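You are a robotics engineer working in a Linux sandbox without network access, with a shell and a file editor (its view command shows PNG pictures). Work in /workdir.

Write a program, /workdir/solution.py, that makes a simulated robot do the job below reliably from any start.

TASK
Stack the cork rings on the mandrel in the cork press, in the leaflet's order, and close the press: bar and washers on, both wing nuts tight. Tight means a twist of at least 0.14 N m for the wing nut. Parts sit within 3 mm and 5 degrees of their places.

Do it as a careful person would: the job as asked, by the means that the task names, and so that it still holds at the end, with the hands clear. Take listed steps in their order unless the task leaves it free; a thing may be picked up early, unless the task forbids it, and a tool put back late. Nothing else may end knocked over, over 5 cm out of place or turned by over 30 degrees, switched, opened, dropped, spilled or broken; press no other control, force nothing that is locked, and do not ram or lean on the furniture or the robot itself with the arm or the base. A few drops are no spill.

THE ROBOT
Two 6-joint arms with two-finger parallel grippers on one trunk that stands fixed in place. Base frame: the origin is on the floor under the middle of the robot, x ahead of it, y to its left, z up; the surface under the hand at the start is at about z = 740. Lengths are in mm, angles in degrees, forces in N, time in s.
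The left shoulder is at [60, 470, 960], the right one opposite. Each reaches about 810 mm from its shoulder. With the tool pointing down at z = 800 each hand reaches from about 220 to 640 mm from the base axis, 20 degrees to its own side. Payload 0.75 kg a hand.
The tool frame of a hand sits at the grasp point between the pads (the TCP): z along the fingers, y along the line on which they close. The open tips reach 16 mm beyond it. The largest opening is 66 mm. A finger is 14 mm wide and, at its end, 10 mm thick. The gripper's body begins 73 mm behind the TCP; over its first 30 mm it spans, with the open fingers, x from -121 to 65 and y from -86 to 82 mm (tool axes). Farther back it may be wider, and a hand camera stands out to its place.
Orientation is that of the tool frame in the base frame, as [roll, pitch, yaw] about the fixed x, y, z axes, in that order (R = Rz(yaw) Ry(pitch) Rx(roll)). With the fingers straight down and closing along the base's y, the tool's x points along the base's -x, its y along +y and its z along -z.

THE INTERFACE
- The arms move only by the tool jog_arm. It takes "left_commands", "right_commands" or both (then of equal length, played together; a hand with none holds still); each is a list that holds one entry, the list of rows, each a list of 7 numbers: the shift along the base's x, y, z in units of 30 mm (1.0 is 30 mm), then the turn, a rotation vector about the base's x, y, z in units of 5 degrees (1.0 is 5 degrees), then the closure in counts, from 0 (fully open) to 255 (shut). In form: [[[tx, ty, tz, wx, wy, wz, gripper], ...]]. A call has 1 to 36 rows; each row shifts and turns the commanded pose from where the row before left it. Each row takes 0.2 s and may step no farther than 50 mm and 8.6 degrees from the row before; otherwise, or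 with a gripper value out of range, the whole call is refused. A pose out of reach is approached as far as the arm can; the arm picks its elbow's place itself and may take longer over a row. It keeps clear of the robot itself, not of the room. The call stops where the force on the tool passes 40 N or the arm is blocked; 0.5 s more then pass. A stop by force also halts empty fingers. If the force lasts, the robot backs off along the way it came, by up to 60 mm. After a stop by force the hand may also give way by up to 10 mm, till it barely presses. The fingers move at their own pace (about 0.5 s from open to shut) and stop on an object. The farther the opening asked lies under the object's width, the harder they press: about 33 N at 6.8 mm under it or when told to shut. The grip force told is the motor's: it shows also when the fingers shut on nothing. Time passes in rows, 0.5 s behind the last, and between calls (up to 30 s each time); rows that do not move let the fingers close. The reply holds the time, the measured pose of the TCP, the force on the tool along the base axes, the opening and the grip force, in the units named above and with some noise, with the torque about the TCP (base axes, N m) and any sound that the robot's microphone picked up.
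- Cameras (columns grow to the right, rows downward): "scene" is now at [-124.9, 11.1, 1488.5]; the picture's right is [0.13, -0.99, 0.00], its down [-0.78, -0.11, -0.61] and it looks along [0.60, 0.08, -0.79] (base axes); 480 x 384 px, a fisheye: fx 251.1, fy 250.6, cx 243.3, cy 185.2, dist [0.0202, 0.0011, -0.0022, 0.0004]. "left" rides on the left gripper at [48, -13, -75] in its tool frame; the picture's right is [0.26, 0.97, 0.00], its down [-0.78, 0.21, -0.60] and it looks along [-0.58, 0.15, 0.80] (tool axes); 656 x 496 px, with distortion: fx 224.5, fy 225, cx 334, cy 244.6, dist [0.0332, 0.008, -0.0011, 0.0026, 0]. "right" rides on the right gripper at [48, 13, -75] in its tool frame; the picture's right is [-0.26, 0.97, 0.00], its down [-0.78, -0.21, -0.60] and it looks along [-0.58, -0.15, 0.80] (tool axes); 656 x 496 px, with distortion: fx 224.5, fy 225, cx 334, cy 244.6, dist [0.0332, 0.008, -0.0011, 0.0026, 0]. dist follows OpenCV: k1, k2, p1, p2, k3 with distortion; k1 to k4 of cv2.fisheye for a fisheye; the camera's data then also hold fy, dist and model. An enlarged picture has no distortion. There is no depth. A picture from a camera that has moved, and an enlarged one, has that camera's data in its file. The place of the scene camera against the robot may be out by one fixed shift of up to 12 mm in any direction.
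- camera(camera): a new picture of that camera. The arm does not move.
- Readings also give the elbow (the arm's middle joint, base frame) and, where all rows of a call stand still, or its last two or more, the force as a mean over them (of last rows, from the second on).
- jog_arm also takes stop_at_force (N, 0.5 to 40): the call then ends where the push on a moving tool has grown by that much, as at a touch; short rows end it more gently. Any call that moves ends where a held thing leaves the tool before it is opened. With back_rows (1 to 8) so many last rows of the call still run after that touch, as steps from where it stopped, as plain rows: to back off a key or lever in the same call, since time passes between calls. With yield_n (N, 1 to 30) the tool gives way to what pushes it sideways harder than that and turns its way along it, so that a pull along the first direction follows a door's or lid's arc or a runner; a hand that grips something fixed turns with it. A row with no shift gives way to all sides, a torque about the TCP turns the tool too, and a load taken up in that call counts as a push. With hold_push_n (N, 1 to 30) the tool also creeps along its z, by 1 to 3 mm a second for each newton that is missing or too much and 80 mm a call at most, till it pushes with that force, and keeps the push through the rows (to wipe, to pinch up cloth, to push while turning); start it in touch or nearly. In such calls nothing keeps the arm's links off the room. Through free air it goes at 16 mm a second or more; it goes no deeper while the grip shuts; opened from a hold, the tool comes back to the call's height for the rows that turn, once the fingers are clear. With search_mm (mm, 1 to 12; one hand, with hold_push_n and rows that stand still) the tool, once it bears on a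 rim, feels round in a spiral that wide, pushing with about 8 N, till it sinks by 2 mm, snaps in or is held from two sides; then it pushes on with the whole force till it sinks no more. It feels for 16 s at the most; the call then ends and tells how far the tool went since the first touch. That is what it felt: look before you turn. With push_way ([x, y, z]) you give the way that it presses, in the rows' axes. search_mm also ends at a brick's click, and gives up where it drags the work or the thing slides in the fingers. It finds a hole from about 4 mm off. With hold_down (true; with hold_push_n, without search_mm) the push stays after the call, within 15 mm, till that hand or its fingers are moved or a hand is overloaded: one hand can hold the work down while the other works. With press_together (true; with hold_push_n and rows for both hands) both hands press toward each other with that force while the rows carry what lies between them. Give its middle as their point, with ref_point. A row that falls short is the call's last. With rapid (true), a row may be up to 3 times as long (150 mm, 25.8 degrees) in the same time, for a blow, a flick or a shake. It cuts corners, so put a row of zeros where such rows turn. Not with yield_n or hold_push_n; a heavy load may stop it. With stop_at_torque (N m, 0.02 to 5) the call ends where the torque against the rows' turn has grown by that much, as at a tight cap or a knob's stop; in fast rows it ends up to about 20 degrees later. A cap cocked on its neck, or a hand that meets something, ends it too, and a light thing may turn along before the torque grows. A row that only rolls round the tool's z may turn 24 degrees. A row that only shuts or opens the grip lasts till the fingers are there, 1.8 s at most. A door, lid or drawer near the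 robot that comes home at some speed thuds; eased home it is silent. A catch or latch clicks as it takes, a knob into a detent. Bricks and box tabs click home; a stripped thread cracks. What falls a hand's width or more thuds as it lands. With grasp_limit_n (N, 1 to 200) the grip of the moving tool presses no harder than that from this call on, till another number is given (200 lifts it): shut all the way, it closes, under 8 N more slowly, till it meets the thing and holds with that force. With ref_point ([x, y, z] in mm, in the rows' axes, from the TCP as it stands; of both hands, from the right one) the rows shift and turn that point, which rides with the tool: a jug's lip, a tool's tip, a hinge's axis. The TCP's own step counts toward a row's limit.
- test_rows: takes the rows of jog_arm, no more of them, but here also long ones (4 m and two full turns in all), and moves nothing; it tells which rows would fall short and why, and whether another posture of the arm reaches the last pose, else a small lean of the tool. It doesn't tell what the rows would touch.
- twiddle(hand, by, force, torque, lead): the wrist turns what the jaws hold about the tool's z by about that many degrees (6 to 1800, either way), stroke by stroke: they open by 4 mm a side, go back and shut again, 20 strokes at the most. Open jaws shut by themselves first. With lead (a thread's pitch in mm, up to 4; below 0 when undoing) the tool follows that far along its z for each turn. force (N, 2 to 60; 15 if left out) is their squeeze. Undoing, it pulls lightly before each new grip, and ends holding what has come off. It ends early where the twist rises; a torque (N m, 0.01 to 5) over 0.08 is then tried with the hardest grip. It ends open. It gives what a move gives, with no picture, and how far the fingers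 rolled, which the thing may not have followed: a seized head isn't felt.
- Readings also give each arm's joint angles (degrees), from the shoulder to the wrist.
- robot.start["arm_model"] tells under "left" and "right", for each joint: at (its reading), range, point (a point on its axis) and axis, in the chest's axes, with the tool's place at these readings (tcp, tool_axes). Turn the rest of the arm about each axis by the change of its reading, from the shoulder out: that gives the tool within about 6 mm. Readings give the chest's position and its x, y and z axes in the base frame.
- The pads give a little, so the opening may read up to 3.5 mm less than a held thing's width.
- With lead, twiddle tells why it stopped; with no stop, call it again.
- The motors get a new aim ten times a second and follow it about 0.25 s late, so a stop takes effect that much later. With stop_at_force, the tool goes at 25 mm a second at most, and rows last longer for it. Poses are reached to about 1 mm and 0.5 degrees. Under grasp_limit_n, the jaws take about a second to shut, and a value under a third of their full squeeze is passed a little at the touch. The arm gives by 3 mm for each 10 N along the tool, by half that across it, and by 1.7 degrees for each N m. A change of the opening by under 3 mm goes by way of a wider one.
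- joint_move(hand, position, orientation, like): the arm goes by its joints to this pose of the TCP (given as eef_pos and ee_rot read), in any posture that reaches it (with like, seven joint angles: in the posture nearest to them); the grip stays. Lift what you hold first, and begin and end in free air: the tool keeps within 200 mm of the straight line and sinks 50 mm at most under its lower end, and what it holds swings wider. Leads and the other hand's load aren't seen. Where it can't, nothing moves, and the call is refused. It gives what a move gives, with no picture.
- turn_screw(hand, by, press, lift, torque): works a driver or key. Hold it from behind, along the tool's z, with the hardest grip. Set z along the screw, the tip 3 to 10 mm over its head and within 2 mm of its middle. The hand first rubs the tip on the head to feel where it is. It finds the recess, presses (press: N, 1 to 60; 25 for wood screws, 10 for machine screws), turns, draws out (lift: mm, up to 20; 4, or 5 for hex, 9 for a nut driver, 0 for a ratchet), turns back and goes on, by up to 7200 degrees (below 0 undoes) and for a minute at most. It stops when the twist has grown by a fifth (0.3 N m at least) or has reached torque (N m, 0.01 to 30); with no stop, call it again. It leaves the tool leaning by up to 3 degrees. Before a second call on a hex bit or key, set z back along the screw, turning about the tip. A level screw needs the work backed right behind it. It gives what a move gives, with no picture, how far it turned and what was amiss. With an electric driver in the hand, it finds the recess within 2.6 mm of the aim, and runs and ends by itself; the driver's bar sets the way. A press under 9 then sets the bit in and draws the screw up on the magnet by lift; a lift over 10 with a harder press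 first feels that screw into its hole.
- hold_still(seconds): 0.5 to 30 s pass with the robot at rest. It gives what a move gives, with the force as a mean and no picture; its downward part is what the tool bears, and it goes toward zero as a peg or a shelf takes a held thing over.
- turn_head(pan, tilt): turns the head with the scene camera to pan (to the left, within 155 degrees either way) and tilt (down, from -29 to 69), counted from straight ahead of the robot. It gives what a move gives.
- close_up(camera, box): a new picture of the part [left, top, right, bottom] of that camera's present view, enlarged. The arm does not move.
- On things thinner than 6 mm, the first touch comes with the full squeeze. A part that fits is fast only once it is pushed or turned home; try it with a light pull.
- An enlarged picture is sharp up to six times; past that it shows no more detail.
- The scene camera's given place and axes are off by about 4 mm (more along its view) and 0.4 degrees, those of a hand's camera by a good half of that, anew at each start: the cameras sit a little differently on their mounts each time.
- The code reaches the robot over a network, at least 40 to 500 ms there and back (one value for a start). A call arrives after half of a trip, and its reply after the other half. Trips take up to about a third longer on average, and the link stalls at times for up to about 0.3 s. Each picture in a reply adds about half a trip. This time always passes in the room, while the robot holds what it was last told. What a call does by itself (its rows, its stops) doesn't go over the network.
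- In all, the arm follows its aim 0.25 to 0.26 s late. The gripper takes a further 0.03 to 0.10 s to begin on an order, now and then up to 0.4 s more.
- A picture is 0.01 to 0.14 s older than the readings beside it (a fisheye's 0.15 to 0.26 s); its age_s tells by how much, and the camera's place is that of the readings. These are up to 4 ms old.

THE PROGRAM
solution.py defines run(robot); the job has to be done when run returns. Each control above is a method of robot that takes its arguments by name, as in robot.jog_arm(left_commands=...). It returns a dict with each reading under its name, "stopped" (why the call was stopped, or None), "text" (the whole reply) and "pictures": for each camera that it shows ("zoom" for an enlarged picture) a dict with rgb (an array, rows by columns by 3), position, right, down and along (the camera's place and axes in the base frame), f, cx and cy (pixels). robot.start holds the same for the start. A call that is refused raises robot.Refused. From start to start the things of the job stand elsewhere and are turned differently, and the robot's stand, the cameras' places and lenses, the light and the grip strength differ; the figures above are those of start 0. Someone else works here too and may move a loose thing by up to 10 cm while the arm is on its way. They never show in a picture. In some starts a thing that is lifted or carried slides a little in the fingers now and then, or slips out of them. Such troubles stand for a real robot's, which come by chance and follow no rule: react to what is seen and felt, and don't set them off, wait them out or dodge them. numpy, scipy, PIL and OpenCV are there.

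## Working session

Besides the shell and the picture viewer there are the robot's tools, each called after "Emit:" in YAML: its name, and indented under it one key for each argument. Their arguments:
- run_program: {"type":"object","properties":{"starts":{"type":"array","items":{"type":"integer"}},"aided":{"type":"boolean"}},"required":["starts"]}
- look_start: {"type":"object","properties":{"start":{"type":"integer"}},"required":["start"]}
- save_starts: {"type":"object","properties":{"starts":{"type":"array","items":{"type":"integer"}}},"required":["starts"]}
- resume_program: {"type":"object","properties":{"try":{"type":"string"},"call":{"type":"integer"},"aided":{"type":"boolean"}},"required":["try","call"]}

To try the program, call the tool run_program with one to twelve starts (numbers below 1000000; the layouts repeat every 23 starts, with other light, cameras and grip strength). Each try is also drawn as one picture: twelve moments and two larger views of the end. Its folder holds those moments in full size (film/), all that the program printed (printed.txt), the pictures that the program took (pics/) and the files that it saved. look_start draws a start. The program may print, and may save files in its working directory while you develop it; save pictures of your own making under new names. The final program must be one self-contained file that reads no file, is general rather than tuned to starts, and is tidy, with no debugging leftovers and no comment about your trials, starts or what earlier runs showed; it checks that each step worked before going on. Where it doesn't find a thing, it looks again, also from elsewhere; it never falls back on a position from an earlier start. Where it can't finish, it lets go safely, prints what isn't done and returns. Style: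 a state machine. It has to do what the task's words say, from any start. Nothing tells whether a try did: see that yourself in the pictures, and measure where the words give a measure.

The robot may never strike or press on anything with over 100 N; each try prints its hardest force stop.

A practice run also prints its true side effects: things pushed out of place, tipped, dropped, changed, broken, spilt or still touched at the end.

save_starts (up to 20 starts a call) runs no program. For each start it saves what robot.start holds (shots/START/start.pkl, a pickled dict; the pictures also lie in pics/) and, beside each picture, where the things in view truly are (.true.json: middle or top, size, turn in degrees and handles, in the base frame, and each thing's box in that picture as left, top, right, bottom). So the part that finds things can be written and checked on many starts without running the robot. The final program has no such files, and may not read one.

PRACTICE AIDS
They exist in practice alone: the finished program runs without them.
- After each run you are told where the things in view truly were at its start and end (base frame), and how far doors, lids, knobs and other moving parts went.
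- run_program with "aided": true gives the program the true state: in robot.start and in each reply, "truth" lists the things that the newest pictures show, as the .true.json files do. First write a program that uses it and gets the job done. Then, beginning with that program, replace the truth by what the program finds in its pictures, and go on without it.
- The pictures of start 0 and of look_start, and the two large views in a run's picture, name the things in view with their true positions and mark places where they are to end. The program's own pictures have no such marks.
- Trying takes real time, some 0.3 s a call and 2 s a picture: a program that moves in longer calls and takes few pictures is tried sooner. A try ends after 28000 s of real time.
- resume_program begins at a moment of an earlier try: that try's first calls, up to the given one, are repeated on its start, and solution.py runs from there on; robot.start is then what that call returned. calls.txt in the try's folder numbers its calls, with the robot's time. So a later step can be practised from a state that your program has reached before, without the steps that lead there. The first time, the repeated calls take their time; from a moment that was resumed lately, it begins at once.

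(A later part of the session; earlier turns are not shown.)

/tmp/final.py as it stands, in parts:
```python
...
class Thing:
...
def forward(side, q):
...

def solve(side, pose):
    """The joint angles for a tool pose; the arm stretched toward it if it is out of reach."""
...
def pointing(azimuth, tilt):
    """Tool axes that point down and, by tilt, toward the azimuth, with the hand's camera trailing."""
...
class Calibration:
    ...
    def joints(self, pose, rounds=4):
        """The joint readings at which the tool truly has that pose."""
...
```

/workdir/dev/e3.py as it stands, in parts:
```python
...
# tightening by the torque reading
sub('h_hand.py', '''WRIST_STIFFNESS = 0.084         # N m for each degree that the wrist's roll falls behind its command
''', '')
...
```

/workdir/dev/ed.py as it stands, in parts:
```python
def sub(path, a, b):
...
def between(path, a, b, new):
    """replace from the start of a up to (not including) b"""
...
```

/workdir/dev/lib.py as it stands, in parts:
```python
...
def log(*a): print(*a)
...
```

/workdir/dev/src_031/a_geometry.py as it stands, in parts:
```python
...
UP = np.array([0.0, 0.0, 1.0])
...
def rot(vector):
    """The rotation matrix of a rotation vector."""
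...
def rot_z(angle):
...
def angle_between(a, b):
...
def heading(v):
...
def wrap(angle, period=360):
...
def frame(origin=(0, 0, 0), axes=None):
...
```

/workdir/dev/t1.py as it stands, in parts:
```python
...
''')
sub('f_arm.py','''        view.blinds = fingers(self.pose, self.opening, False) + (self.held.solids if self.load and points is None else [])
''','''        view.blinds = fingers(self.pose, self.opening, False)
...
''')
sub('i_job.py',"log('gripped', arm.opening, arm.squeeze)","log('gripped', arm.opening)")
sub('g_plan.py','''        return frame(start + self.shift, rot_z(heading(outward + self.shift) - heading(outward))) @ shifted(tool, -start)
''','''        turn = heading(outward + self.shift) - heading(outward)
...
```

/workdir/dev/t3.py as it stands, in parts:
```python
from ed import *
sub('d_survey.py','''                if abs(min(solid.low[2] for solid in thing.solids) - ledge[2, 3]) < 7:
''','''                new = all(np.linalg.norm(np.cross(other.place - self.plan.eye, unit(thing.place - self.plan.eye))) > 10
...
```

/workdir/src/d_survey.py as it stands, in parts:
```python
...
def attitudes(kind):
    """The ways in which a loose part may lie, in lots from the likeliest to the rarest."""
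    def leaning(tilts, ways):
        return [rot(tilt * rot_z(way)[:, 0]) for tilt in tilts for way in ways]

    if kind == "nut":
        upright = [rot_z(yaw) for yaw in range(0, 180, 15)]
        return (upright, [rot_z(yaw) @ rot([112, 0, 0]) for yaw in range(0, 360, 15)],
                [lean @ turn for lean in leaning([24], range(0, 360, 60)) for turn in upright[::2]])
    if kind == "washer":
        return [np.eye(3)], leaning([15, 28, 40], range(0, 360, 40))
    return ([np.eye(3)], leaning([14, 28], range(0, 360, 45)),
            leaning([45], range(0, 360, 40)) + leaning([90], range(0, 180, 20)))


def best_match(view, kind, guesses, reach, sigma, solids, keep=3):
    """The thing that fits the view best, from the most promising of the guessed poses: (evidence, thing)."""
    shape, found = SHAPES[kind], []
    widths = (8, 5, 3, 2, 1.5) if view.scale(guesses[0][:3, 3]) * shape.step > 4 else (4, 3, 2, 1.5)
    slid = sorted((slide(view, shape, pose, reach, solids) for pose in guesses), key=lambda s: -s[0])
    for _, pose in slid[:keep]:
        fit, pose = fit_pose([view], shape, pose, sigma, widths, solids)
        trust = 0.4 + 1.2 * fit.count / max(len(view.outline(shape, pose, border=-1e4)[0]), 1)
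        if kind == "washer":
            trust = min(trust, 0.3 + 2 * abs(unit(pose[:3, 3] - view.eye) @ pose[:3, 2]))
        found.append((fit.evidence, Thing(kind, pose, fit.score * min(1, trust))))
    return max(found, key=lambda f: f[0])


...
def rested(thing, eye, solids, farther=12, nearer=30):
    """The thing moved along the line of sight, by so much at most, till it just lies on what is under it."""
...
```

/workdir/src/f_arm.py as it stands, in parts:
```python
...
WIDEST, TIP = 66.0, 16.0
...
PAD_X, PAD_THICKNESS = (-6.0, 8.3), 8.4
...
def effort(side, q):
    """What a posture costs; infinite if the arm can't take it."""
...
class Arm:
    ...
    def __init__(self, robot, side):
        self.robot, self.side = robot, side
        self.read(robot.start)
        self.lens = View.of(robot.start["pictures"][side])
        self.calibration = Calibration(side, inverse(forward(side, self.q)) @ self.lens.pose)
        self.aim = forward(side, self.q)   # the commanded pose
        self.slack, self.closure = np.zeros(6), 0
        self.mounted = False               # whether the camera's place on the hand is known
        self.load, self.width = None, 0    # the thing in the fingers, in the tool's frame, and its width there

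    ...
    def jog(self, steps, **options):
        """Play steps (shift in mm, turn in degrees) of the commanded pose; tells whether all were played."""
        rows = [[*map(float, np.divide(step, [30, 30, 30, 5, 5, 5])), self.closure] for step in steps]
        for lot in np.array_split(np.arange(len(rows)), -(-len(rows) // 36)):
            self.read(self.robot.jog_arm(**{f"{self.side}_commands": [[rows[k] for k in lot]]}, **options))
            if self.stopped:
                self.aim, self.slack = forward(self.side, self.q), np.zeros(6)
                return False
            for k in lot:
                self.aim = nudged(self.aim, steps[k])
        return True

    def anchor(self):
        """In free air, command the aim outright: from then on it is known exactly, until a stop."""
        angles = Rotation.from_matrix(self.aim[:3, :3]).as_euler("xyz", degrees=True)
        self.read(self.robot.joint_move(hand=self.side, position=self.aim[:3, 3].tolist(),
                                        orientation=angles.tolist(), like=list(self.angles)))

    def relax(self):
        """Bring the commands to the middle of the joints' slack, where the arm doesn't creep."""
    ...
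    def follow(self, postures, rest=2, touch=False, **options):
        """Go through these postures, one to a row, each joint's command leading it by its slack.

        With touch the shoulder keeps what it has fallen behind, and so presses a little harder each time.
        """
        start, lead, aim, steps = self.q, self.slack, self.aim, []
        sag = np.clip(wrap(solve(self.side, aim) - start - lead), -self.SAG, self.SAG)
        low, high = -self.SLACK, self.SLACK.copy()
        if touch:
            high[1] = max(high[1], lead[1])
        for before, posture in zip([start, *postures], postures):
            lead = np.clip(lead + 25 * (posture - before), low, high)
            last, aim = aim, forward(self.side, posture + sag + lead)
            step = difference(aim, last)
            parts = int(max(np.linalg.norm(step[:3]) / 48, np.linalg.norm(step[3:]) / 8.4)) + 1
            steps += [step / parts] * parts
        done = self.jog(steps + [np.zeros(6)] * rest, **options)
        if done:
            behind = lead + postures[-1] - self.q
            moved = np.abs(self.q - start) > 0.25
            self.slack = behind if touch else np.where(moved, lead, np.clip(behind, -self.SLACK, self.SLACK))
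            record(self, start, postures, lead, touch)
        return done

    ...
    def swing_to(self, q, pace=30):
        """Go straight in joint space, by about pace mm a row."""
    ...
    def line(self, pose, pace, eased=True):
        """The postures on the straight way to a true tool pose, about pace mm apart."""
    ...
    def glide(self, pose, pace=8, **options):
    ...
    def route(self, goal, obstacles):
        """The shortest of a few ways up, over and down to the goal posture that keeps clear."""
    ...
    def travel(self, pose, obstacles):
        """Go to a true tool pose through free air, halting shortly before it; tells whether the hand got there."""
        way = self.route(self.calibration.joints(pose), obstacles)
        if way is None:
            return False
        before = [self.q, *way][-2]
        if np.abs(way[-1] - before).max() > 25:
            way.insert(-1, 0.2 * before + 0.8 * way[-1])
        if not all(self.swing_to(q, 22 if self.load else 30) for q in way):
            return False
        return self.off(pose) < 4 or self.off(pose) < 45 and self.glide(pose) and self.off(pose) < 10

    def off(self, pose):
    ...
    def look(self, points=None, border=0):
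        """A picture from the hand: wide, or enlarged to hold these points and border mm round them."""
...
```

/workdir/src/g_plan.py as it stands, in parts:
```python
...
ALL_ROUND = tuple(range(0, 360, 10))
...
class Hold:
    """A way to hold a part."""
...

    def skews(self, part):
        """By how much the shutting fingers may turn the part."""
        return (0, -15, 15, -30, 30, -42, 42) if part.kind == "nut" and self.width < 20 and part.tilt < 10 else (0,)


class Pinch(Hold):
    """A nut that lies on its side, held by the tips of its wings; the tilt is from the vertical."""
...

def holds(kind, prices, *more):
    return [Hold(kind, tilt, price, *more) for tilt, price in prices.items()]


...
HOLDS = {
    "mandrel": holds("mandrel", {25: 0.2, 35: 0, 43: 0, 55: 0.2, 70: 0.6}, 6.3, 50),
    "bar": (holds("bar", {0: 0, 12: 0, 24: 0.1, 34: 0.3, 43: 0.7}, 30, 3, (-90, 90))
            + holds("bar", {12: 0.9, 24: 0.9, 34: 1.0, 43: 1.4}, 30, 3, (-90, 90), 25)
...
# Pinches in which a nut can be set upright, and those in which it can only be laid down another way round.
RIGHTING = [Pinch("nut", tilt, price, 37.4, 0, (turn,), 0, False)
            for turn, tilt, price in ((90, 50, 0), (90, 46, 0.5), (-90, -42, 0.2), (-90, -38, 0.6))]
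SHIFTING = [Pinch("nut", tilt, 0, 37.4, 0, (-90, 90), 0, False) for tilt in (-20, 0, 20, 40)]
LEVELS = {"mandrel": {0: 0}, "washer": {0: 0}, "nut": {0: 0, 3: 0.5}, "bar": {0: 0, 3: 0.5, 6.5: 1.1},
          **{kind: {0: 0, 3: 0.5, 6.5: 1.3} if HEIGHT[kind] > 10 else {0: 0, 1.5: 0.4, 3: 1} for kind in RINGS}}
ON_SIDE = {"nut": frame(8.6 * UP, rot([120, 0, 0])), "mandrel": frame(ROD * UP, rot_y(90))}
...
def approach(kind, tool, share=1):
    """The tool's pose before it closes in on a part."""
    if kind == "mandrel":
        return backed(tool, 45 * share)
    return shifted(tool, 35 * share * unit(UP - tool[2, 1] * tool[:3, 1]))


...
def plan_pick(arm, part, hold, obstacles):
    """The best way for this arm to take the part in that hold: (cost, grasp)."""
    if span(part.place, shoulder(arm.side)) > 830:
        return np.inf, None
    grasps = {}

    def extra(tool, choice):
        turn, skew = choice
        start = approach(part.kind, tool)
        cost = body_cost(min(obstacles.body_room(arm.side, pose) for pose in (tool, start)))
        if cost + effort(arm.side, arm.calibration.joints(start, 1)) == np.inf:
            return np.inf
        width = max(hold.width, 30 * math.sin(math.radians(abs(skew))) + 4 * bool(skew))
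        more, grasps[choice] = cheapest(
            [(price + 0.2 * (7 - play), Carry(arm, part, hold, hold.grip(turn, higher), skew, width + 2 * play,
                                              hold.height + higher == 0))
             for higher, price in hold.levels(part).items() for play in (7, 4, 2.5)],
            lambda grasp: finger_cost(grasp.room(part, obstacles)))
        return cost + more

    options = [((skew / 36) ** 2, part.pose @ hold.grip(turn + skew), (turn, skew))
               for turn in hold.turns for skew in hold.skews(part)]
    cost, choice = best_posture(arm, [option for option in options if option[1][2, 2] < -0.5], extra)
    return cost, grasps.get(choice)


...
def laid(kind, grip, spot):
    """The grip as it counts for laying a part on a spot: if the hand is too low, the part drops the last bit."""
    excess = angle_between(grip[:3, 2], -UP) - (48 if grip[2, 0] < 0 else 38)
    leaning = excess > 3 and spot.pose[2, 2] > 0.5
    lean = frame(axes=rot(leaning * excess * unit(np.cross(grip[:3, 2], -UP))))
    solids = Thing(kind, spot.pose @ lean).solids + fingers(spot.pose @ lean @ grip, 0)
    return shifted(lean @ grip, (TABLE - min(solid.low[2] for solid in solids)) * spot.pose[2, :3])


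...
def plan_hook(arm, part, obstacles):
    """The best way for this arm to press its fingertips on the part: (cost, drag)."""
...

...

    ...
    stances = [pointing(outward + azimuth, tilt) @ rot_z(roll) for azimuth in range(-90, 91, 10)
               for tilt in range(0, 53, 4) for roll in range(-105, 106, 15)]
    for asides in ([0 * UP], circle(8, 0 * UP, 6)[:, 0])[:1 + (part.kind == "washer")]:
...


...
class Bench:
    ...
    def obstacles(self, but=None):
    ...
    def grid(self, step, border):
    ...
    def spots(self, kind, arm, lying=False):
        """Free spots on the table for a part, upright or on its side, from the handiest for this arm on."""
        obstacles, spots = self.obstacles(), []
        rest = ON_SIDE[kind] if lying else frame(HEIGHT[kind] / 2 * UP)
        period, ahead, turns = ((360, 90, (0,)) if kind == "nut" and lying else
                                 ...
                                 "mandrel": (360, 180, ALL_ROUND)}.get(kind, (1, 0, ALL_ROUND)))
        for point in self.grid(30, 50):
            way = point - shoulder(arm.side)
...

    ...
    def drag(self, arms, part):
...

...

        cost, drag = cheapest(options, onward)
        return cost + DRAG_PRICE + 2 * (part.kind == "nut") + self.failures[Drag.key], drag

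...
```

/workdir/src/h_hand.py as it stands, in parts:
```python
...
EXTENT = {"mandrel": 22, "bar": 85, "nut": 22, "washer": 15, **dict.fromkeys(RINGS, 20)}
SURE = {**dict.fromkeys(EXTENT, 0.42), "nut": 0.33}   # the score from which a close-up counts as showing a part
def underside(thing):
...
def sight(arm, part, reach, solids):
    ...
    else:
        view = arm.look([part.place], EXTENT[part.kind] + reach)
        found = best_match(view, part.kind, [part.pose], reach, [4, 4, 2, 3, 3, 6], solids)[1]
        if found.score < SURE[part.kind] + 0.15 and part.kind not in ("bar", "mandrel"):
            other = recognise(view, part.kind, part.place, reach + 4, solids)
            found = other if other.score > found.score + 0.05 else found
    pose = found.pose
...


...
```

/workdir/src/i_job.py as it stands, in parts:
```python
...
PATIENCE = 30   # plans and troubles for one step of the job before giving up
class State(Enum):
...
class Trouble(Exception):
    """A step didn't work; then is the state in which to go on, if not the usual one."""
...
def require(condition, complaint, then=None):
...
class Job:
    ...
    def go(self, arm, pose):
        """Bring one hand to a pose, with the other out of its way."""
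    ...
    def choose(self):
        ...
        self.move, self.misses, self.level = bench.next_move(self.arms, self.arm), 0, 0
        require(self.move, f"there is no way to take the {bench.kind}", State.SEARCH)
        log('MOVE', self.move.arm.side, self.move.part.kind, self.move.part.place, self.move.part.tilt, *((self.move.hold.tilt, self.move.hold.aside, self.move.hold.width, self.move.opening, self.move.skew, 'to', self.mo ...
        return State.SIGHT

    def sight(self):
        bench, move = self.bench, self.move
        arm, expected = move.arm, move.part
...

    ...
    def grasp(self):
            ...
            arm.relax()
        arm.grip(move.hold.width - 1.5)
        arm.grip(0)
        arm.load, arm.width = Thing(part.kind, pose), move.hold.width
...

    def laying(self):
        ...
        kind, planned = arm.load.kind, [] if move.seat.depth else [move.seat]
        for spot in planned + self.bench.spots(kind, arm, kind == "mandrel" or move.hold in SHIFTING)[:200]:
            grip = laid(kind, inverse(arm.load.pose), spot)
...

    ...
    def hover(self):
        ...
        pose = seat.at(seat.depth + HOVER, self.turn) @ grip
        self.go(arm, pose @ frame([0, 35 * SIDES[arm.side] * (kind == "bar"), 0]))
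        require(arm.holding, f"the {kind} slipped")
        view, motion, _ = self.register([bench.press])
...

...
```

```bash
cd /workdir; cat src/e_kinematics.py; cat dev/ed.py; cat dev/lib.py; cat dev/h5.py; cat dev/hooks.py; cat dev/x5.py
```

```text
# ---------------------------------------------------------------------------------------------
# The arm's kinematics, and how its true pose differs from its readings.
# ---------------------------------------------------------------------------------------------

SIDES = {"left": 1, "right": -1}
UPPER_ARM, FOREARM, HAND = np.array([59.55, 0, 300]), 300.0, 199.7
JOINT_LOW, JOINT_HIGH = np.array([-100, -95, 26, -160, 15, -165]), np.array([100, 68, 170, 160, 118, 165])


def shoulder(side):
    return np.array([60.0, 470.0 * SIDES[side], 960.0])


def links(side, q):
    """The frames of the upper arm, the forearm and the tool at the joint angles q."""
    upper = frame(shoulder(side), rot_z(q[0]) @ rot_y(q[1]))
    fore = upper @ frame(UPPER_ARM, rot_y(q[2]) @ rot_z(q[3]))
    return upper, fore, fore @ frame(FOREARM * UP, rot_y(q[4]) @ rot_z(q[5])) @ frame(HAND * UP)


def forward(side, q):
    return links(side, q)[2]


def solve(side, pose):
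    """The joint angles for a tool pose; the arm stretched toward it if it is out of reach."""
    wrist = pose[:3, 3] - HAND * pose[:3, 2] - shoulder(side)
    a, d = np.linalg.norm(UPPER_ARM), np.linalg.norm(wrist)
    lean = angle_between(wrist, UP)
    inner, outer = (math.degrees(math.acos(max(-1, min(1, (u * u + d * d - v * v) / (2 * u * d)))))
                    for u, v in ((a, FOREARM), (FOREARM, a)))
    pitch = lean - inner - angle_between(UPPER_ARM, UP)
    hand = (rot_z(heading(wrist)) @ rot_y(lean + outer)).T @ pose[:3, :3]
    return np.array([heading(wrist), pitch, lean + outer - pitch, heading(hand[:, 2]),
                     angle_between(hand[:, 2], UP), heading([-hand[2, 0], hand[2, 1]])])


def strain(q, leeway=0):
    """What a posture costs: near zero when it is easy, infinite beyond the joints' ranges."""
    slack = np.minimum(q - JOINT_LOW, JOINT_HIGH - q) + leeway
    if slack.min() < 0:
        return np.inf
    return np.exp(-slack / 8).sum() + 2 * np.exp(-slack[2] / 12) + (q[3] / 150) ** 2 + (q[5] / 220) ** 2


def pointing(azimuth, tilt):
    """Tool axes that point down and, by tilt, toward the azimuth, with the hand's camera trailing."""
    return rot_z(azimuth) @ rot_y(180 - tilt)


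class Calibration:
    """A Kalman filter for where one hand and its camera truly are, given the arm's readings."""

    OFFSET, SAG, BASE, MOUNT, LOCAL = (slice(6 * k, 6 * k + 6) for k in range(5))
    SPREAD = np.array([3, 3, 3, 3, 3, 3, 0.01, 0.6, 0.8, 2, 2, 2, 12, 12, 8, 0.2, 0.2, 0.01,
                       2.5, 2.5, 2.5, 0.22, 0.22, 0.22, 0.6, 0.6, 0.6, 0.15, 0.15, 0.15])
    PICTURE_NOISE = np.diag([0.4, 0.4, 0.4, 0.1, 0.1, 0.1]) ** 2

    def __init__(self, side, mount):
        self.side, self.mount = side, mount
        self.x, self.covariance = np.zeros(30), np.diag(self.SPREAD ** 2)
        self.posture = np.zeros(6)

    def weight_torques(self, q):
        upper, fore, tool = links(self.side, q)
        wrist = apply(fore, FOREARM * UP)
        pitch_axis = (tool[:3, :3] @ rot_z(-q[5]))[:, 1]
        joints = [(upper[:3, 3], upper[:3, 1]), (fore[:3, 3], upper[:3, 1]),
                  (wrist, fore[:3, 2]), (wrist, pitch_axis), (wrist, tool[:3, 2])]
        masses = [(apply(tool, [-20, 0, -110]), 0.7), ((fore[:3, 3] + wrist) / 2, 0.6),
                  (apply(upper, UPPER_ARM / 2), 0.8)]
        return np.array([0] + [sum(0.0098 * mass * (axis[1] * (place - point)[0] - axis[0] * (place - point)[1])
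                                   for place, mass in masses[:count])
                               for (point, axis), count in zip(joints, (3, 2, 1, 1, 1))])

    def tool(self, q, x=None):
        """The true tool pose at the joint readings q."""
        x = self.x if x is None else x
        pose = forward(self.side, q + x[self.OFFSET] + x[self.SAG] * self.weight_torques(q))
        base = frame(shoulder(self.side))
        return nudged(nudged(base, x[self.BASE]) @ inverse(base) @ pose, x[self.LOCAL] * self.kinship(q))

    def camera(self, q, x=None):
        x = self.x if x is None else x
        return self.tool(q, x) @ nudged(self.mount, x[self.MOUNT])

    def joints(self, pose, rounds=4):
        """The joint readings at which the tool truly has that pose."""
        q = solve(self.side, pose)
        for _ in range(rounds):
            q = solve(self.side, nudged(forward(self.side, q), difference(pose, self.tool(q))))
        return q

    def kinship(self, q):
        """How much of the small error that was last seen still holds at the posture q."""
        return np.exp(-np.sum(((q - self.posture) / 45) ** 2))

    def expect(self, q):
        """Move on to the posture q: the camera's slope by the parameters and its pose's covariance."""
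        kept = np.ones(30)
        kept[self.LOCAL], self.posture = min(self.kinship(q), 0.97), q
        self.x = self.x * kept
        self.covariance = self.covariance * np.outer(kept, kept) + np.diag((1 - kept ** 2) * self.SPREAD ** 2)
        camera = self.camera(q)
        slope = jacobian(lambda x: difference(self.camera(q, x), camera), self.x, np.full(30, 0.01))[1]
        return slope, slope @ self.covariance @ slope.T + self.PICTURE_NOISE

    def learn(self, slope, miss, noise):
        gain = self.covariance @ slope.T @ np.linalg.inv(slope @ self.covariance @ slope.T + noise)
        self.x = self.x + gain @ miss
        self.covariance = self.covariance - gain @ slope @ self.covariance

    def register_mount(self, items, offsets):
        """Learn from (view, finger) pairs, each finger at its offset from the tool; tells whether they fit."""
        view, fits = items[0][0], []
        _, pixels, normals = map(np.concatenate, zip(*(view.outline(shape, offset)
                                                       for (_, shape), offset in zip(items[:2], offsets))))
        peak = np.subtract(cv2.minMaxLoc(blur(view.votes(pixels, normals, 90), 3))[3], 90)
        across = -self.mount[:3, :2] @ peak / view.scale(np.zeros(3))
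        for depth in (-4, 0, 4):
            guess = np.r_[across + depth * self.mount[:3, 2], 0, 0, 0]
            fit = snap(items, lambda x: [self.mount @ inverse(nudged(self.mount, guess + x)) @ offset
                                         for offset in offsets], [3, 3, 3, 0.2, 0.2, 0.2], (14, 9, 6, 4, 3, 2))
            fits.append((fit, guess + fit.x))
        fit, mount = max(fits, key=lambda f: f[0].score)
        if fit.score > 0.4:
            self.learn(np.eye(30)[self.MOUNT], mount - self.x[self.MOUNT],
                       np.linalg.inv(fit.information / 20 + 1e-3 * np.eye(6)))
        return fit.score > 0.4

    def register(self, view, q, landmarks, solids):
        """Learn from a wide picture of known things, if they are recognised.

        Gives the small motion that still takes them to where this picture shows them, or None.
        """
        slope, covariance = self.expect(q)
        view.pose = self.camera(q)
        fit, pose = find_camera(view, covariance, landmarks, solids)
        if fit is None:
            return None
        noise = np.linalg.inv(fit.information / 12 + 1e-4 * np.eye(6)) + self.PICTURE_NOISE
        miss = difference(pose, view.pose)
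        if miss @ np.linalg.solve(covariance + noise, miss) > 60:
            return None
        self.learn(slope, miss, noise)
        view.pose = self.camera(q)
        return view.pose @ inverse(pose)


def find_camera(view, covariance, landmarks, solids):
    """The camera pose, within that covariance, from which the landmarks meet the picture's edges."""
    seen = [(thing, view.outline(thing.shape, thing.pose, solids, border=25)) for thing in landmarks]
    seen = [(thing, outline) for thing, outline in seen if len(outline[0]) > 10]
    if not seen:
        return None, None
    points = np.concatenate([apply(thing.pose, outline[0]) for thing, outline in seen]) - view.eye
    a, b = np.concatenate([outline[2] for _, outline in seen]).T
    chance = np.random.default_rng(0)
    some = chance.permutation(len(points))[:300]
    points, twice = points[some], np.c_[a * a - b * b, 2 * a * b][some]
    root = np.linalg.cholesky(covariance).T
    doubt = np.radians(np.sqrt(np.trace(covariance[3:, 3:]))) * view.focal[0]
    trials, start = np.zeros((1, 6)), view.pose
    for blurring, spread, count in ((3, 1.2, 8000), (2, 3 / doubt, 3000), (1, 1.5 / doubt, 1500))[int(doubt < 4):]:
        if doubt > 1.5:
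            spread = 1.2 if len(trials) == 1 else min(spread, 0.5)
            trials = trials[chance.integers(len(trials), size=count)] + spread * chance.normal(size=(count, 6)) @ root
            grain, scores = blur(view.grain, blurring), []
            for lot in np.split(trials, count // 250):
                axes = Rotation.from_rotvec(lot[:, 3:], degrees=True).as_matrix() @ start[:3, :3]
                met = view.sample(grain, view.pixel((points - lot[:, None, :3]) @ axes))
                scores.extend(np.maximum((met * twice).sum(2), 0).sum(1))
            trials = trials[np.argsort(scores)[:-41:-1]]
    sigma, fits = 2 * np.sqrt(np.diag(covariance)), []
    for trial in trials[:30:10]:
        view.pose = nudged(start, trial)
        fit = snap([(view, thing.shape) for thing, _ in seen],
                   lambda x: [view.pose @ inverse(nudged(view.pose, x)) @ thing.pose for thing, _ in seen],
                   sigma, (4, 2.5, 1.5) if doubt > 4 else (2, 1.5), solids)
        fits.append((fit, nudged(view.pose, fit.x)))
    view.pose = start
    fit, pose = max(fits, key=lambda f: f[0].evidence)
    return (fit, pose) if fit.score > 0.33 and fit.count > 80 else (None, None)


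def sub(path, a, b):
    path='/workdir/src/'+path; s=open(path).read(); assert s.count(a)==1,(path,a,s.count(a))
    open(path,'w').write(s.replace(a,b))
def between(path, a, b, new):
    """replace from the start of a up to (not including) b"""
    path='/workdir/src/'+path; s=open(path).read(); assert s.count(a)==1,(path,a,s.count(a)); i=s.index(a); j=s.index(b,i+1) if b else len(s)
    open(path,'w').write(s[:i]+new+s[j:])
import glob, pickle, sys, time, json
for _f in sorted(glob.glob('/workdir/src/[a-y]_*.py')):
    exec(compile(open(_f).read(), _f, 'exec'), globals())
from util import montage, lastrun
np.set_printoptions(precision=2, suppress=True, linewidth=200)
def overlay(view, pts, box=None, k=2, cols=((0,255,255),(255,0,255),(0,255,0),(255,255,0)), gamma=1.0):
    im = view.rgb
    if box is None: box = (0, 0, im.shape[1], im.shape[0])
    box = [int(b) for b in box]
    M = np.float32([[k,0,-box[0]*k+(k-1)/2],[0,k,-box[1]*k+(k-1)/2]])
    im = cv2.warpAffine(im, M, (int((box[2]-box[0])*k), int((box[3]-box[1])*k)), flags=cv2.INTER_CUBIC)
    im = (255*(np.clip(im,0,255)/255.)**gamma).astype(np.uint8)
    for i, P in enumerate(pts):
        for u in (np.asarray(P).reshape(-1,2)-box[:2])*k+(k-1)/2:
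            if np.abs(u).max()<1e4: cv2.circle(im, tuple(np.round(u*8).astype(int)), 6, cols[i%len(cols)], -1, cv2.LINE_AA, 3)
    return im
exec(open('/workdir/dev/hooks.py').read())
class _R: start={}
def ck(path): return load(_R(),path)
def pic(path):
    f=sorted(glob.glob('/workdir/runs/'+path+'*.json'))[-1]; j=json.load(open(f)); j['rgb']=cv2.imread(f[:-4]+'png')[...,::-1]; return View.of(j)
def log(*a): print(*a)
@cache
def _pics(run):
    calls=[int(l.split()[0]) for l in open(f'/workdir/runs/{run}/calls.txt') if l.split()[-1] in ('camera','close_up')]
    F=sorted((f for f in glob.glob(f'/workdir/runs/{run}/pics/*.json') if not os.path.basename(f).startswith('000')),key=lambda f:int(os.path.basename(f).split('_')[0]))
    return dict(zip(calls[::-1],F[::-1])) if len(calls)>len(F) else dict(zip(calls,F))
def picn(run,n):
    f=_pics(run)[n]; j=json.load(open(f)); j['rgb']=np.ascontiguousarray(cv2.imread(f[:-4]+'png')[...,::-1]); return View.of(j)
from lib import *
from multiprocessing import Pool
import lib
LAST={}
lib.log=lambda *a:LAST.update(c=a[2])
class FakeArm(Arm):
    def __init__(s,side):
        s.side=side; s.calibration=Calibration(side,np.eye(4)); s.load=None; s.opening=40; s.q=solve(side,frame([230, 440 * SIDES[side], 1090], pointing(0, 0)))
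def mkb(s):
    W=[Thing(*x) for x in pickle.load(open(f'/tmp/world{s}.pkl','rb'))]
    return Bench(pickle.load(open(f'/tmp/outline{s}.pkl','rb')),[t for t in W if t.kind in FIXTURES],[t for t in W if t.kind not in FIXTURES])
def one(s):
    b=mkb(s); arms=[FakeArm(k) for k in SIDES]; out=f'{s} {b.press.place[:2].round()} '; t=time.process_time(); busy=None; n=0
    while len(b.placed)<18 and n<30:
        n+=1; m=b.next_move(arms,busy); c=LAST['c']
        if m is None:
            parts=[p for p in b.loose if p.kind==b.kind]
            out+=f' {b.kind[:2]}:'+('NOPART' if not parts else 'NOPICK' if b.servings(arms) else 'NOSEAT'); seat=b.seats()[0]; parts and b.forget(parts[0])
        elif isinstance(m,Drag):
            out+=f' {b.kind[:2]}:DRAG{m.arm.side[0]}{m.shift[:2].round()}({c:.1f})'; b.forget(m.part); b.loose.append(rested(Thing(b.kind,frame(m.part.place+m.shift)),m.part.place+m.shift+UP,solids_of(b.fixtures))); continue
        else:
            g,seat=m,m.seat; busy=g.arm; b.forget(g.part)
            if c>3.5 or not seat.depth or b.kind not in RINGS: out+=f' {b.kind[:2]}:{busy.side[0]}{g.hold.tilt:.0f}'+(f'a{g.hold.aside}' if g.hold.aside else '')+('' if g.hold.firm else '*')+(f'({c:.1f})' if c>3 else '')
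            if not seat.depth: out+='>R' if seat.pose[2,2]>.5 else '>L'; b.loose.append(Thing(b.kind,seat.pose)); continue
        b.placed.append(Thing(b.kind,seat.pose))
    return out+f' {time.process_time()-t:.0f}s'
if __name__=='__main__':
    with Pool(2) as p:
        for t in p.imap(one,[int(a) for a in sys.argv[1:]] or range(23)): print(t,flush=True)


# ===== dev hooks =====
import pickle, os, time, resource, glob, traceback
np.set_printoptions(precision=2, suppress=True, linewidth=220)
T0 = time.time()
class Tap:
    def __init__(self, robot, n=0): self._r, self.n, self.t, self.last = robot, n, 0, None
    def __getattr__(self, name):
        f = getattr(self._r, name)
        if name in ('start', 'Refused'): return f
        def call(**kw):
            if time.time() - T0 > CUR.get('limit', 2700): raise SystemError('time limit')
            self.n += 1; r = f(**kw); self.t = r.get('t', self.t); self.last = r
            extra = {k: v for k, v in r.items() if k not in ('t', 'text', 'pictures', 'truth') and not k.startswith(('left', 'right', 'chest', 'head')) and 'times;' not in k and k != 'taken' and 'so far' not in k and v is not None}
            extra.update({l: '' for l in r['text'].splitlines() if l.split(':')[0] not in r and not l.startswith(('picture', 'Picture'))} if not r.get('pictures') else {})
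            if extra: log('   !', name, str(extra)[:300])
            if CUR.get('trace') and name == 'jog_arm':
                s = CUR['trace']; rows = np.array(kw[s + '_commands'][0]) if s + '_commands' in kw else np.zeros((1, 7))
                log('      >', len(rows), rows.sum(0)[:6] * [30, 30, 30, 5, 5, 5], '->', np.array(r[s + '_eef_pos']), np.array(r[s + '_joint angles'])[[0, 1, 3, 4, 5, 6]])
            return r
        return call
CUR = {}
def log(*a):
    r = CUR.get('robot')
    with open('log.txt', 'a') as f: print(f'[{r.n if r else 0} {r.t if r else 0:.0f}s]', *[round(float(x), 2) if isinstance(x, (float, np.floating)) else x for x in a], file=f)
def save(job, tag):
    if not isinstance(tag, str):
        if tag.name not in ('CHOOSE', 'TIGHTEN', 'SWEEP', 'FINISH'): return
        tag = tag.name
    class P(pickle.Pickler):
        def persistent_id(self, o):
            if o is job.robot: return 'robot'
            if isinstance(o, Trouble): return 'None'
            if isinstance(o, type) and globals().get(o.__name__) is o: return o.__name__
            if isinstance(o, np.ndarray) and o.ndim == 3 and o.dtype == np.uint8: return 'img%d,%d' % o.shape[:2]
    os.makedirs('ck', exist_ok=True)
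    with open(f'ck/{job.robot.n:04d}_{tag}.pkl', 'wb') as f: P(f).dump(job)
def load(robot, path):
    path = sorted(glob.glob('/workdir/runs/' + path))[-1]
    c = CUR['robot'] = Tap(robot, int(os.path.basename(path)[:4]))
    class U(pickle.Unpickler):
        def persistent_load(self, k): return c if k == 'robot' else None if k == 'None' else np.zeros((*eval(k[3:]), 3), np.uint8) if k.startswith('img') else globals()[k]
    job = U(open(path, 'rb')).load()
    for a in job.arms:
        if f'{a.side}_opening' in robot.start: a.read(robot.start)
    return job
def shot(view, things, tag, gamma=0.8):
    im = (255 * (view.rgb / 255.) ** gamma).astype(np.uint8)
    for i, t in enumerate(things):
        if t is None: continue
        for u in view.outline(t.shape, t.pose, solids_of([x for x in things if x is not None], t))[1]: cv2.circle(im, tuple(np.round(u * 8).astype(int)), 6, ((0,255,255),(255,0,255),(0,255,0))[i % 3], -1, cv2.LINE_AA, 3)
    os.makedirs('ov', exist_ok=True); cv2.imwrite(f'ov/{CUR["robot"].n:04d}_{tag.replace(" ", "")}.jpg', im[..., ::-1])
def record(arm, start, postures, lead, touch):
    with open('leads.txt', 'a') as f: print(CUR['robot'].n, SIDES[arm.side], int(touch), *np.round(np.r_[start, postures[-1], arm.q, lead, wrap(solve(arm.side, arm.aim) - arm.q), arm.calibration.weight_torques(arm.q), arm.bearing], 2), file=f)
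def run(robot):
    CUR['limit'] = 6000
    robot = CUR['robot'] = Tap(robot); job = Job(robot)
    try: job.run()
    except Exception: log(traceback.format_exc()); print('CRASH')
    log('END', len(job.bench.placed), job.done, 'real', time.time() - T0, 'cpu', time.process_time(), 'mem', resource.getrusage(resource.RUSAGE_SELF).ru_maxrss)
```

```bash
cd /workdir; head -30 src/a_geometry.py; cat dev/lg.sh dev/l.sh
```

```text
import math
from collections import Counter
from dataclasses import dataclass, replace
from enum import Enum, auto
from functools import cache, cached_property
from itertools import product
from operator import itemgetter

import cv2
import numpy as np
from scipy.spatial import ConvexHull, KDTree
from scipy.spatial.transform import Rotation

# ---------------------------------------------------------------------------------------------
# Geometry. Lengths are in mm, angles in degrees; a pose is a 4 x 4 matrix.
# ---------------------------------------------------------------------------------------------

UP = np.array([0.0, 0.0, 1.0])


def unit(v):
    return v / (np.linalg.norm(v, axis=-1, keepdims=True) + 1e-12)


def rot(vector):
    """The rotation matrix of a rotation vector."""
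    return cv2.Rodrigues(np.radians(np.asarray(vector, float)))[0]


def rotvec(matrix):
#!/bin/bash
# usage: lg.sh runprefix  -> brief
for d in /workdir/runs/$1*; do echo "== $d"; grep -E "TROUBLE|Traceback|Error|END |TURNED| ! " $d/log.txt | grep -v "taken.: ..}" | cut -c1-${2:-170} | head -${3:-14}; done
#!/bin/bash
# usage: l.sh run from to [width]
awk -v a=$2 -v b=$3 '{n=substr($1,2)+0; if ($1 !~ /^\[[0-9]+$/) {if (p) print; next}; p=(n>=a && n<=b); if (p) print}' /workdir/runs/$1/log.txt | grep -v "{'stops so far\|{'taken'\|register \|    -> \|STATE " | sed -E 's/ +/ /g; s/\[ /[/g; s/ \]/]/g; s/^\[([0-9]+) [0-9]+s\]/\1/; s/the force on the tool passed.*/FORCE/' | cut -c1-${4:-170}
```

```bash
cd /workdir; cp -r src /tmp/src_ctx10
cd dev; cat > /tmp/e1.py <<'E'
from ed import *
# C
sub('i_job.py', "        arm.grip(move.hold.width - 1.5)\n", "")
# A
sub('a_geometry.py', "from dataclasses import", "from contextlib import suppress\nfrom dataclasses import")
sub('f_arm.py', """        self.aim = forward(side, self.q)   # the commanded pose
        self.slack, self.closure = np.zeros(6), 0
""", """        self.aim = forward(side, self.q)   # the commanded pose
        self.exact = False                 # whether that is known exactly
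        self.slack, self.sag, self.closure = np.zeros(6), np.zeros(6), 0
""")
sub('f_arm.py', """                self.aim, self.slack = forward(self.side, self.q), np.zeros(6)
""", """                self.aim, self.slack, self.exact = forward(self.side, self.q), np.zeros(6), False
""")
sub('f_arm.py', """                                        orientation=angles.tolist(), like=list(self.angles)))
""", """                                        orientation=angles.tolist(), like=list(self.angles)))
        self.exact = not self.stopped
""")
sub('f_arm.py', """        sag = np.clip(wrap(solve(self.side, aim) - start - lead), -self.SAG, self.SAG)
""", """        lag = wrap(solve(self.side, aim) - start - lead)
        sag = np.clip(lag, -self.SAG, self.SAG)
        self.exact = self.exact and np.array_equal(sag, lag)
        if self.exact and not touch:
            self.sag = sag
""")
sub('f_arm.py', """        way = self.route(self.calibration.joints(pose), obstacles)
        if way is None:
            return False
""", """        if not self.exact:
            self.aim = forward(self.side, np.clip(self.q + self.sag + self.slack, JOINT_LOW, JOINT_HIGH))
            with suppress(self.robot.Refused):
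                self.anchor()
            log('anchored', self.exact, self.sag)
        way = self.route(self.calibration.joints(pose), obstacles)
        if way is None:
            return False
""")
sub('f_arm.py', """        if not all(self.swing_to(q, 22 if self.load else 30) for q in way):
            return False
        return self.off(pose) < 4 or self.off(pose) < 45 and self.glide(pose) and self.off(pose) < 10
""", """        there = (all(self.swing_to(q, 22 if self.load else 30) for q in way)
                 and (self.off(pose) < 4 or self.off(pose) < 45 and self.glide(pose) and self.off(pose) < 10))
        self.exact = self.exact and there
        return there
""")
# B
sub('i_job.py', """        self.go(arm, pose @ frame([0, 35 * SIDES[arm.side] * (kind == "bar"), 0]))
""", """        asides = [pose @ frame([0, y * SIDES[arm.side], 0]) for y in (35, -55) if kind == "bar"]
        self.go(arm, next((aside for aside in asides if effort(arm.side, arm.calibration.joints(aside)) < 3), pose))
""")
# D
sub('g_plan.py', '''    def skews(self, part):
''', '''    def grounded(self, higher):
        """Whether the fingertips then have to touch what the part lies on."""
        return self.height + higher == 0

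    def skews(self, part):
''')
sub('g_plan.py', '''def holds(kind, prices, *more):
    return [Hold(kind, tilt, price, *more) for tilt, price in prices.items()]
''', '''class Scoop(Hold):
    """The mandrel taken as it lies, with the lowest corner of the fingertips level with its lowest line."""

    def grip(self, turn=None, higher=0):
        axes, corner = pointing(0, self.tilt), np.array([PAD_X[self.tilt > 90], 0, TIP])
        return (frame(axes=rot_z(self.turns[0] if turn is None else turn))
                @ frame([ROD - higher, 0, self.height - HEIGHT[self.kind] / 2] - axes @ corner, axes))

    def levels(self, part):
        return {-4: 0, 0: 0.3} if part.tilt > 45 else {}

    def grounded(self, higher):
        return higher == 0


def holds(kind, prices, *more, way=Hold):
    return [way(kind, tilt, price, *more) for tilt, price in prices.items()]
''')
sub('g_plan.py', '''    "mandrel": holds("mandrel", {25: 0.2, 35: 0, 43: 0, 55: 0.2, 70: 0.6}, 6.3, 50),
''', '''    "mandrel": (holds("mandrel", {25: 0.2, 35: 0, 43: 0, 55: 0.2, 62: 0.4, 70: 0.6}, 6.3, 50)
                + holds("mandrel", {55: 1.4, 62: 1.1, 70: 1, 76: 1.1}, 6.3, 54, (180,), way=Scoop)
                + holds("mandrel", dict.fromkeys(range(60, 121, 15), 1.5), 6.3, 88, (180,), 0, False, way=Scoop)),
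''')
sub('g_plan.py', """                                              hold.height + higher == 0))
""", """                                              hold.grounded(higher)))
""")
sub('g_plan.py', "if option[1][2, 2] < -0.5], extra)", "if option[1][2, 2] < -0.3], extra)")
sub('g_plan.py', '''    excess = angle_between(grip[:3, 2], -UP)''', '''    if kind == "mandrel":
        grip = frame(axes=rot_z(-heading(grip[:3, 2]))) @ grip
    excess = angle_between(grip[:3, 2], -UP)''')
between('g_plan.py', '''        obstacles, spots = self.obstacles(), []
        rest =''', '''        for point in self.grid(30, 50):''', '''        obstacles, spots, lying = self.obstacles(), [], lying or kind == "mandrel"
        rest = ON_SIDE[kind] if lying else frame(HEIGHT[kind] / 2 * UP)
        period, ahead, turns = ((360, 90 if kind == "nut" else 180, (0,)) if lying else
                                {"nut": (180, 0, (0, 180)), "bar": (180, 90, (0, 180))}.get(kind, (1, 0, ALL_ROUND)))
''')
sub('i_job.py', 'self.bench.spots(kind, arm, kind == "mandrel" or move.hold in SHIFTING)', 'self.bench.spots(kind, arm, move.hold in SHIFTING)')
sub('h_hand.py', '''    else:
        view = arm.look([part.place], EXTENT[part.kind] + reach)
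        found = best_match(view, part.kind, [part.pose], reach, [4, 4, 2, 3, 3, 6], solids)[1]
        if found.score < SURE[part.kind] + 0.15 and part.kind not in ("bar", "mandrel"):
''', '''    elif part.kind == "mandrel":
        view = arm.look([underside(part), part.place], 10 + reach)
        found = best_match(view, "mandrel", [part.pose], reach, [4, 4, 1, 1, 1, 2], solids)[1]
        found = rested(found, view.eye, solids, 3, 3)
    else:
        view = arm.look([part.place], EXTENT[part.kind] + reach)
        found = best_match(view, part.kind, [part.pose], reach, [4, 4, 2, 3, 3, 6], solids)[1]
        if found.score < SURE[part.kind] + 0.15 and part.kind != "bar":
''')
# E
sub('d_survey.py', '''    shape, found = SHAPES[kind], []
''', '''    shape, found = SHAPES[kind], []
    bottom = min((solid.low[2] for solid in Thing(kind, guesses[0]).solids))
    solids = [solid for solid in solids if solid.high[2] > bottom + 3]
''')
sub('d_survey.py', "min((solid.low[2] for solid in Thing(kind, guesses[0]).solids))", "min(solid.low[2] for solid in Thing(kind, guesses[0]).solids)")
# F
sub('d_survey.py', "[rot_z(yaw) @ rot([112, 0, 0]) for yaw in range(0, 360, 15)],", "[rot_z(yaw) @ rot([tilt, 0, 0]) for tilt in (90, 117) for yaw in range(0, 360, 15)],")
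sub('g_plan.py', '''RIGHTING = [Pinch("nut", tilt, price, 37.4, 0, (turn,), 0, False)
            for turn, tilt, price in ((90, 50, 0), (90, 46, 0.5), (-90, -42, 0.2), (-90, -38, 0.6))]
SHIFTING = [Pinch("nut", tilt, 0, 37.4, 0, (-90, 90), 0, False) for tilt in (-20, 0, 20, 40)]
''', '''RIGHTING = (holds("nut", {78: 0, 65: 0, 50: 0.3, 46: 0.8}, 37.4, 0, (90,), 0, False, way=Pinch)
            + holds("nut", {-68: 0.2, -57: 0.2, -42: 0.5, -38: 0.9}, 37.4, 0, (-90,), 0, False, way=Pinch))
SHIFTING = holds("nut", dict.fromkeys((-20, 0, 20, 40), 0), 37.4, 0, (-90, 90), 0, False, way=Pinch)
''')
sub('g_plan.py', 'DRAG_PRICE + 2 * (part.kind == "nut")', 'DRAG_PRICE + 8 * (part.kind == "nut")')
# H
sub('g_plan.py', "for tilt in range(0, 53, 4) for roll", "for tilt in (*range(0, 53, 4), 60, 68, 76) for roll")
# G
sub('i_job.py', '''        require(self.move, f"there is no way to take the {bench.kind}", State.SEARCH)
''', '''        if not self.move:
            return self.doubt()
''')
sub('i_job.py', '''    def sight(self):
''', '''    def doubt(self):
        """None of the parts can be taken as they are thought to lie, so they are looked at anew."""
        bench, parts = self.bench, self.bench.candidates
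        self.efforts += PATIENCE // 10
        bench.failures["doubt"] += 1
        if bench.failures["doubt"] % 2:
            bench.loose, self.hints = [part for part in bench.loose if part not in parts], [p.place for p in parts]
        raise Trouble(f"there is no way to take the {bench.kind}", State.SEARCH if bench.candidates else State.SWEEP)

    def sight(self):
''')
sub('i_job.py', "            return self.doubt()\n", "            raise self.doubt()\n")
sub('i_job.py', '''        raise Trouble(f"there is no way to take the {bench.kind}", State.SEARCH if''', '''        return Trouble(f"there is no way to take the {bench.kind}", State.SEARCH if''')
E
python3 /tmp/e1.py 2>&1 || (cp /tmp/e1.py e1.py; python3 e1.py; rm e1.py); export OMP_NUM_THREADS=1 OPENBLAS_NUM_THREADS=1; time python3 h5.py 11 0 5 16
```

```text
Traceback (most recent call last):
  File "/tmp/e1.py", line 1, in <module>
    from ed import *
ModuleNotFoundError: No module named 'ed'
11 [473. 219.]  ma:NOPICK ba:l43a25(3.8) wa:l0 wa:l10 nu:l40(3.5) nu:r30*(3.9)>R nu:l0 57s
0 [473.  20.]  ma:r43 re:l49(4.0) ba:l34 wa:r20 wa:NOPART nu:r40(4.6) nu:DRAGr[  -0. -140.](15.1) nu:r40 49s
5 [477. -79.]  ma:r43 re:l25(3.7)>R pl:l15>R pl:l25>R pl:l15>R pl:l49(4.8) ba:r12 wa:r10 wa:NOPART nu:r10 nu:r43a10*(8.9)>R nu:r20 83s
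16 [431. -35.]  ma:r43 ba:r24a25 wa:r10 wa:DRAGr[  39. -145.](7.6) wa:r20 nu:r10 nu:r0*(10.4)>L nu:r-38*(8.7)>R nu:l49(4.5) 69s
real	2m14.327s
user	4m18.627s
sys	0m0.199s
```

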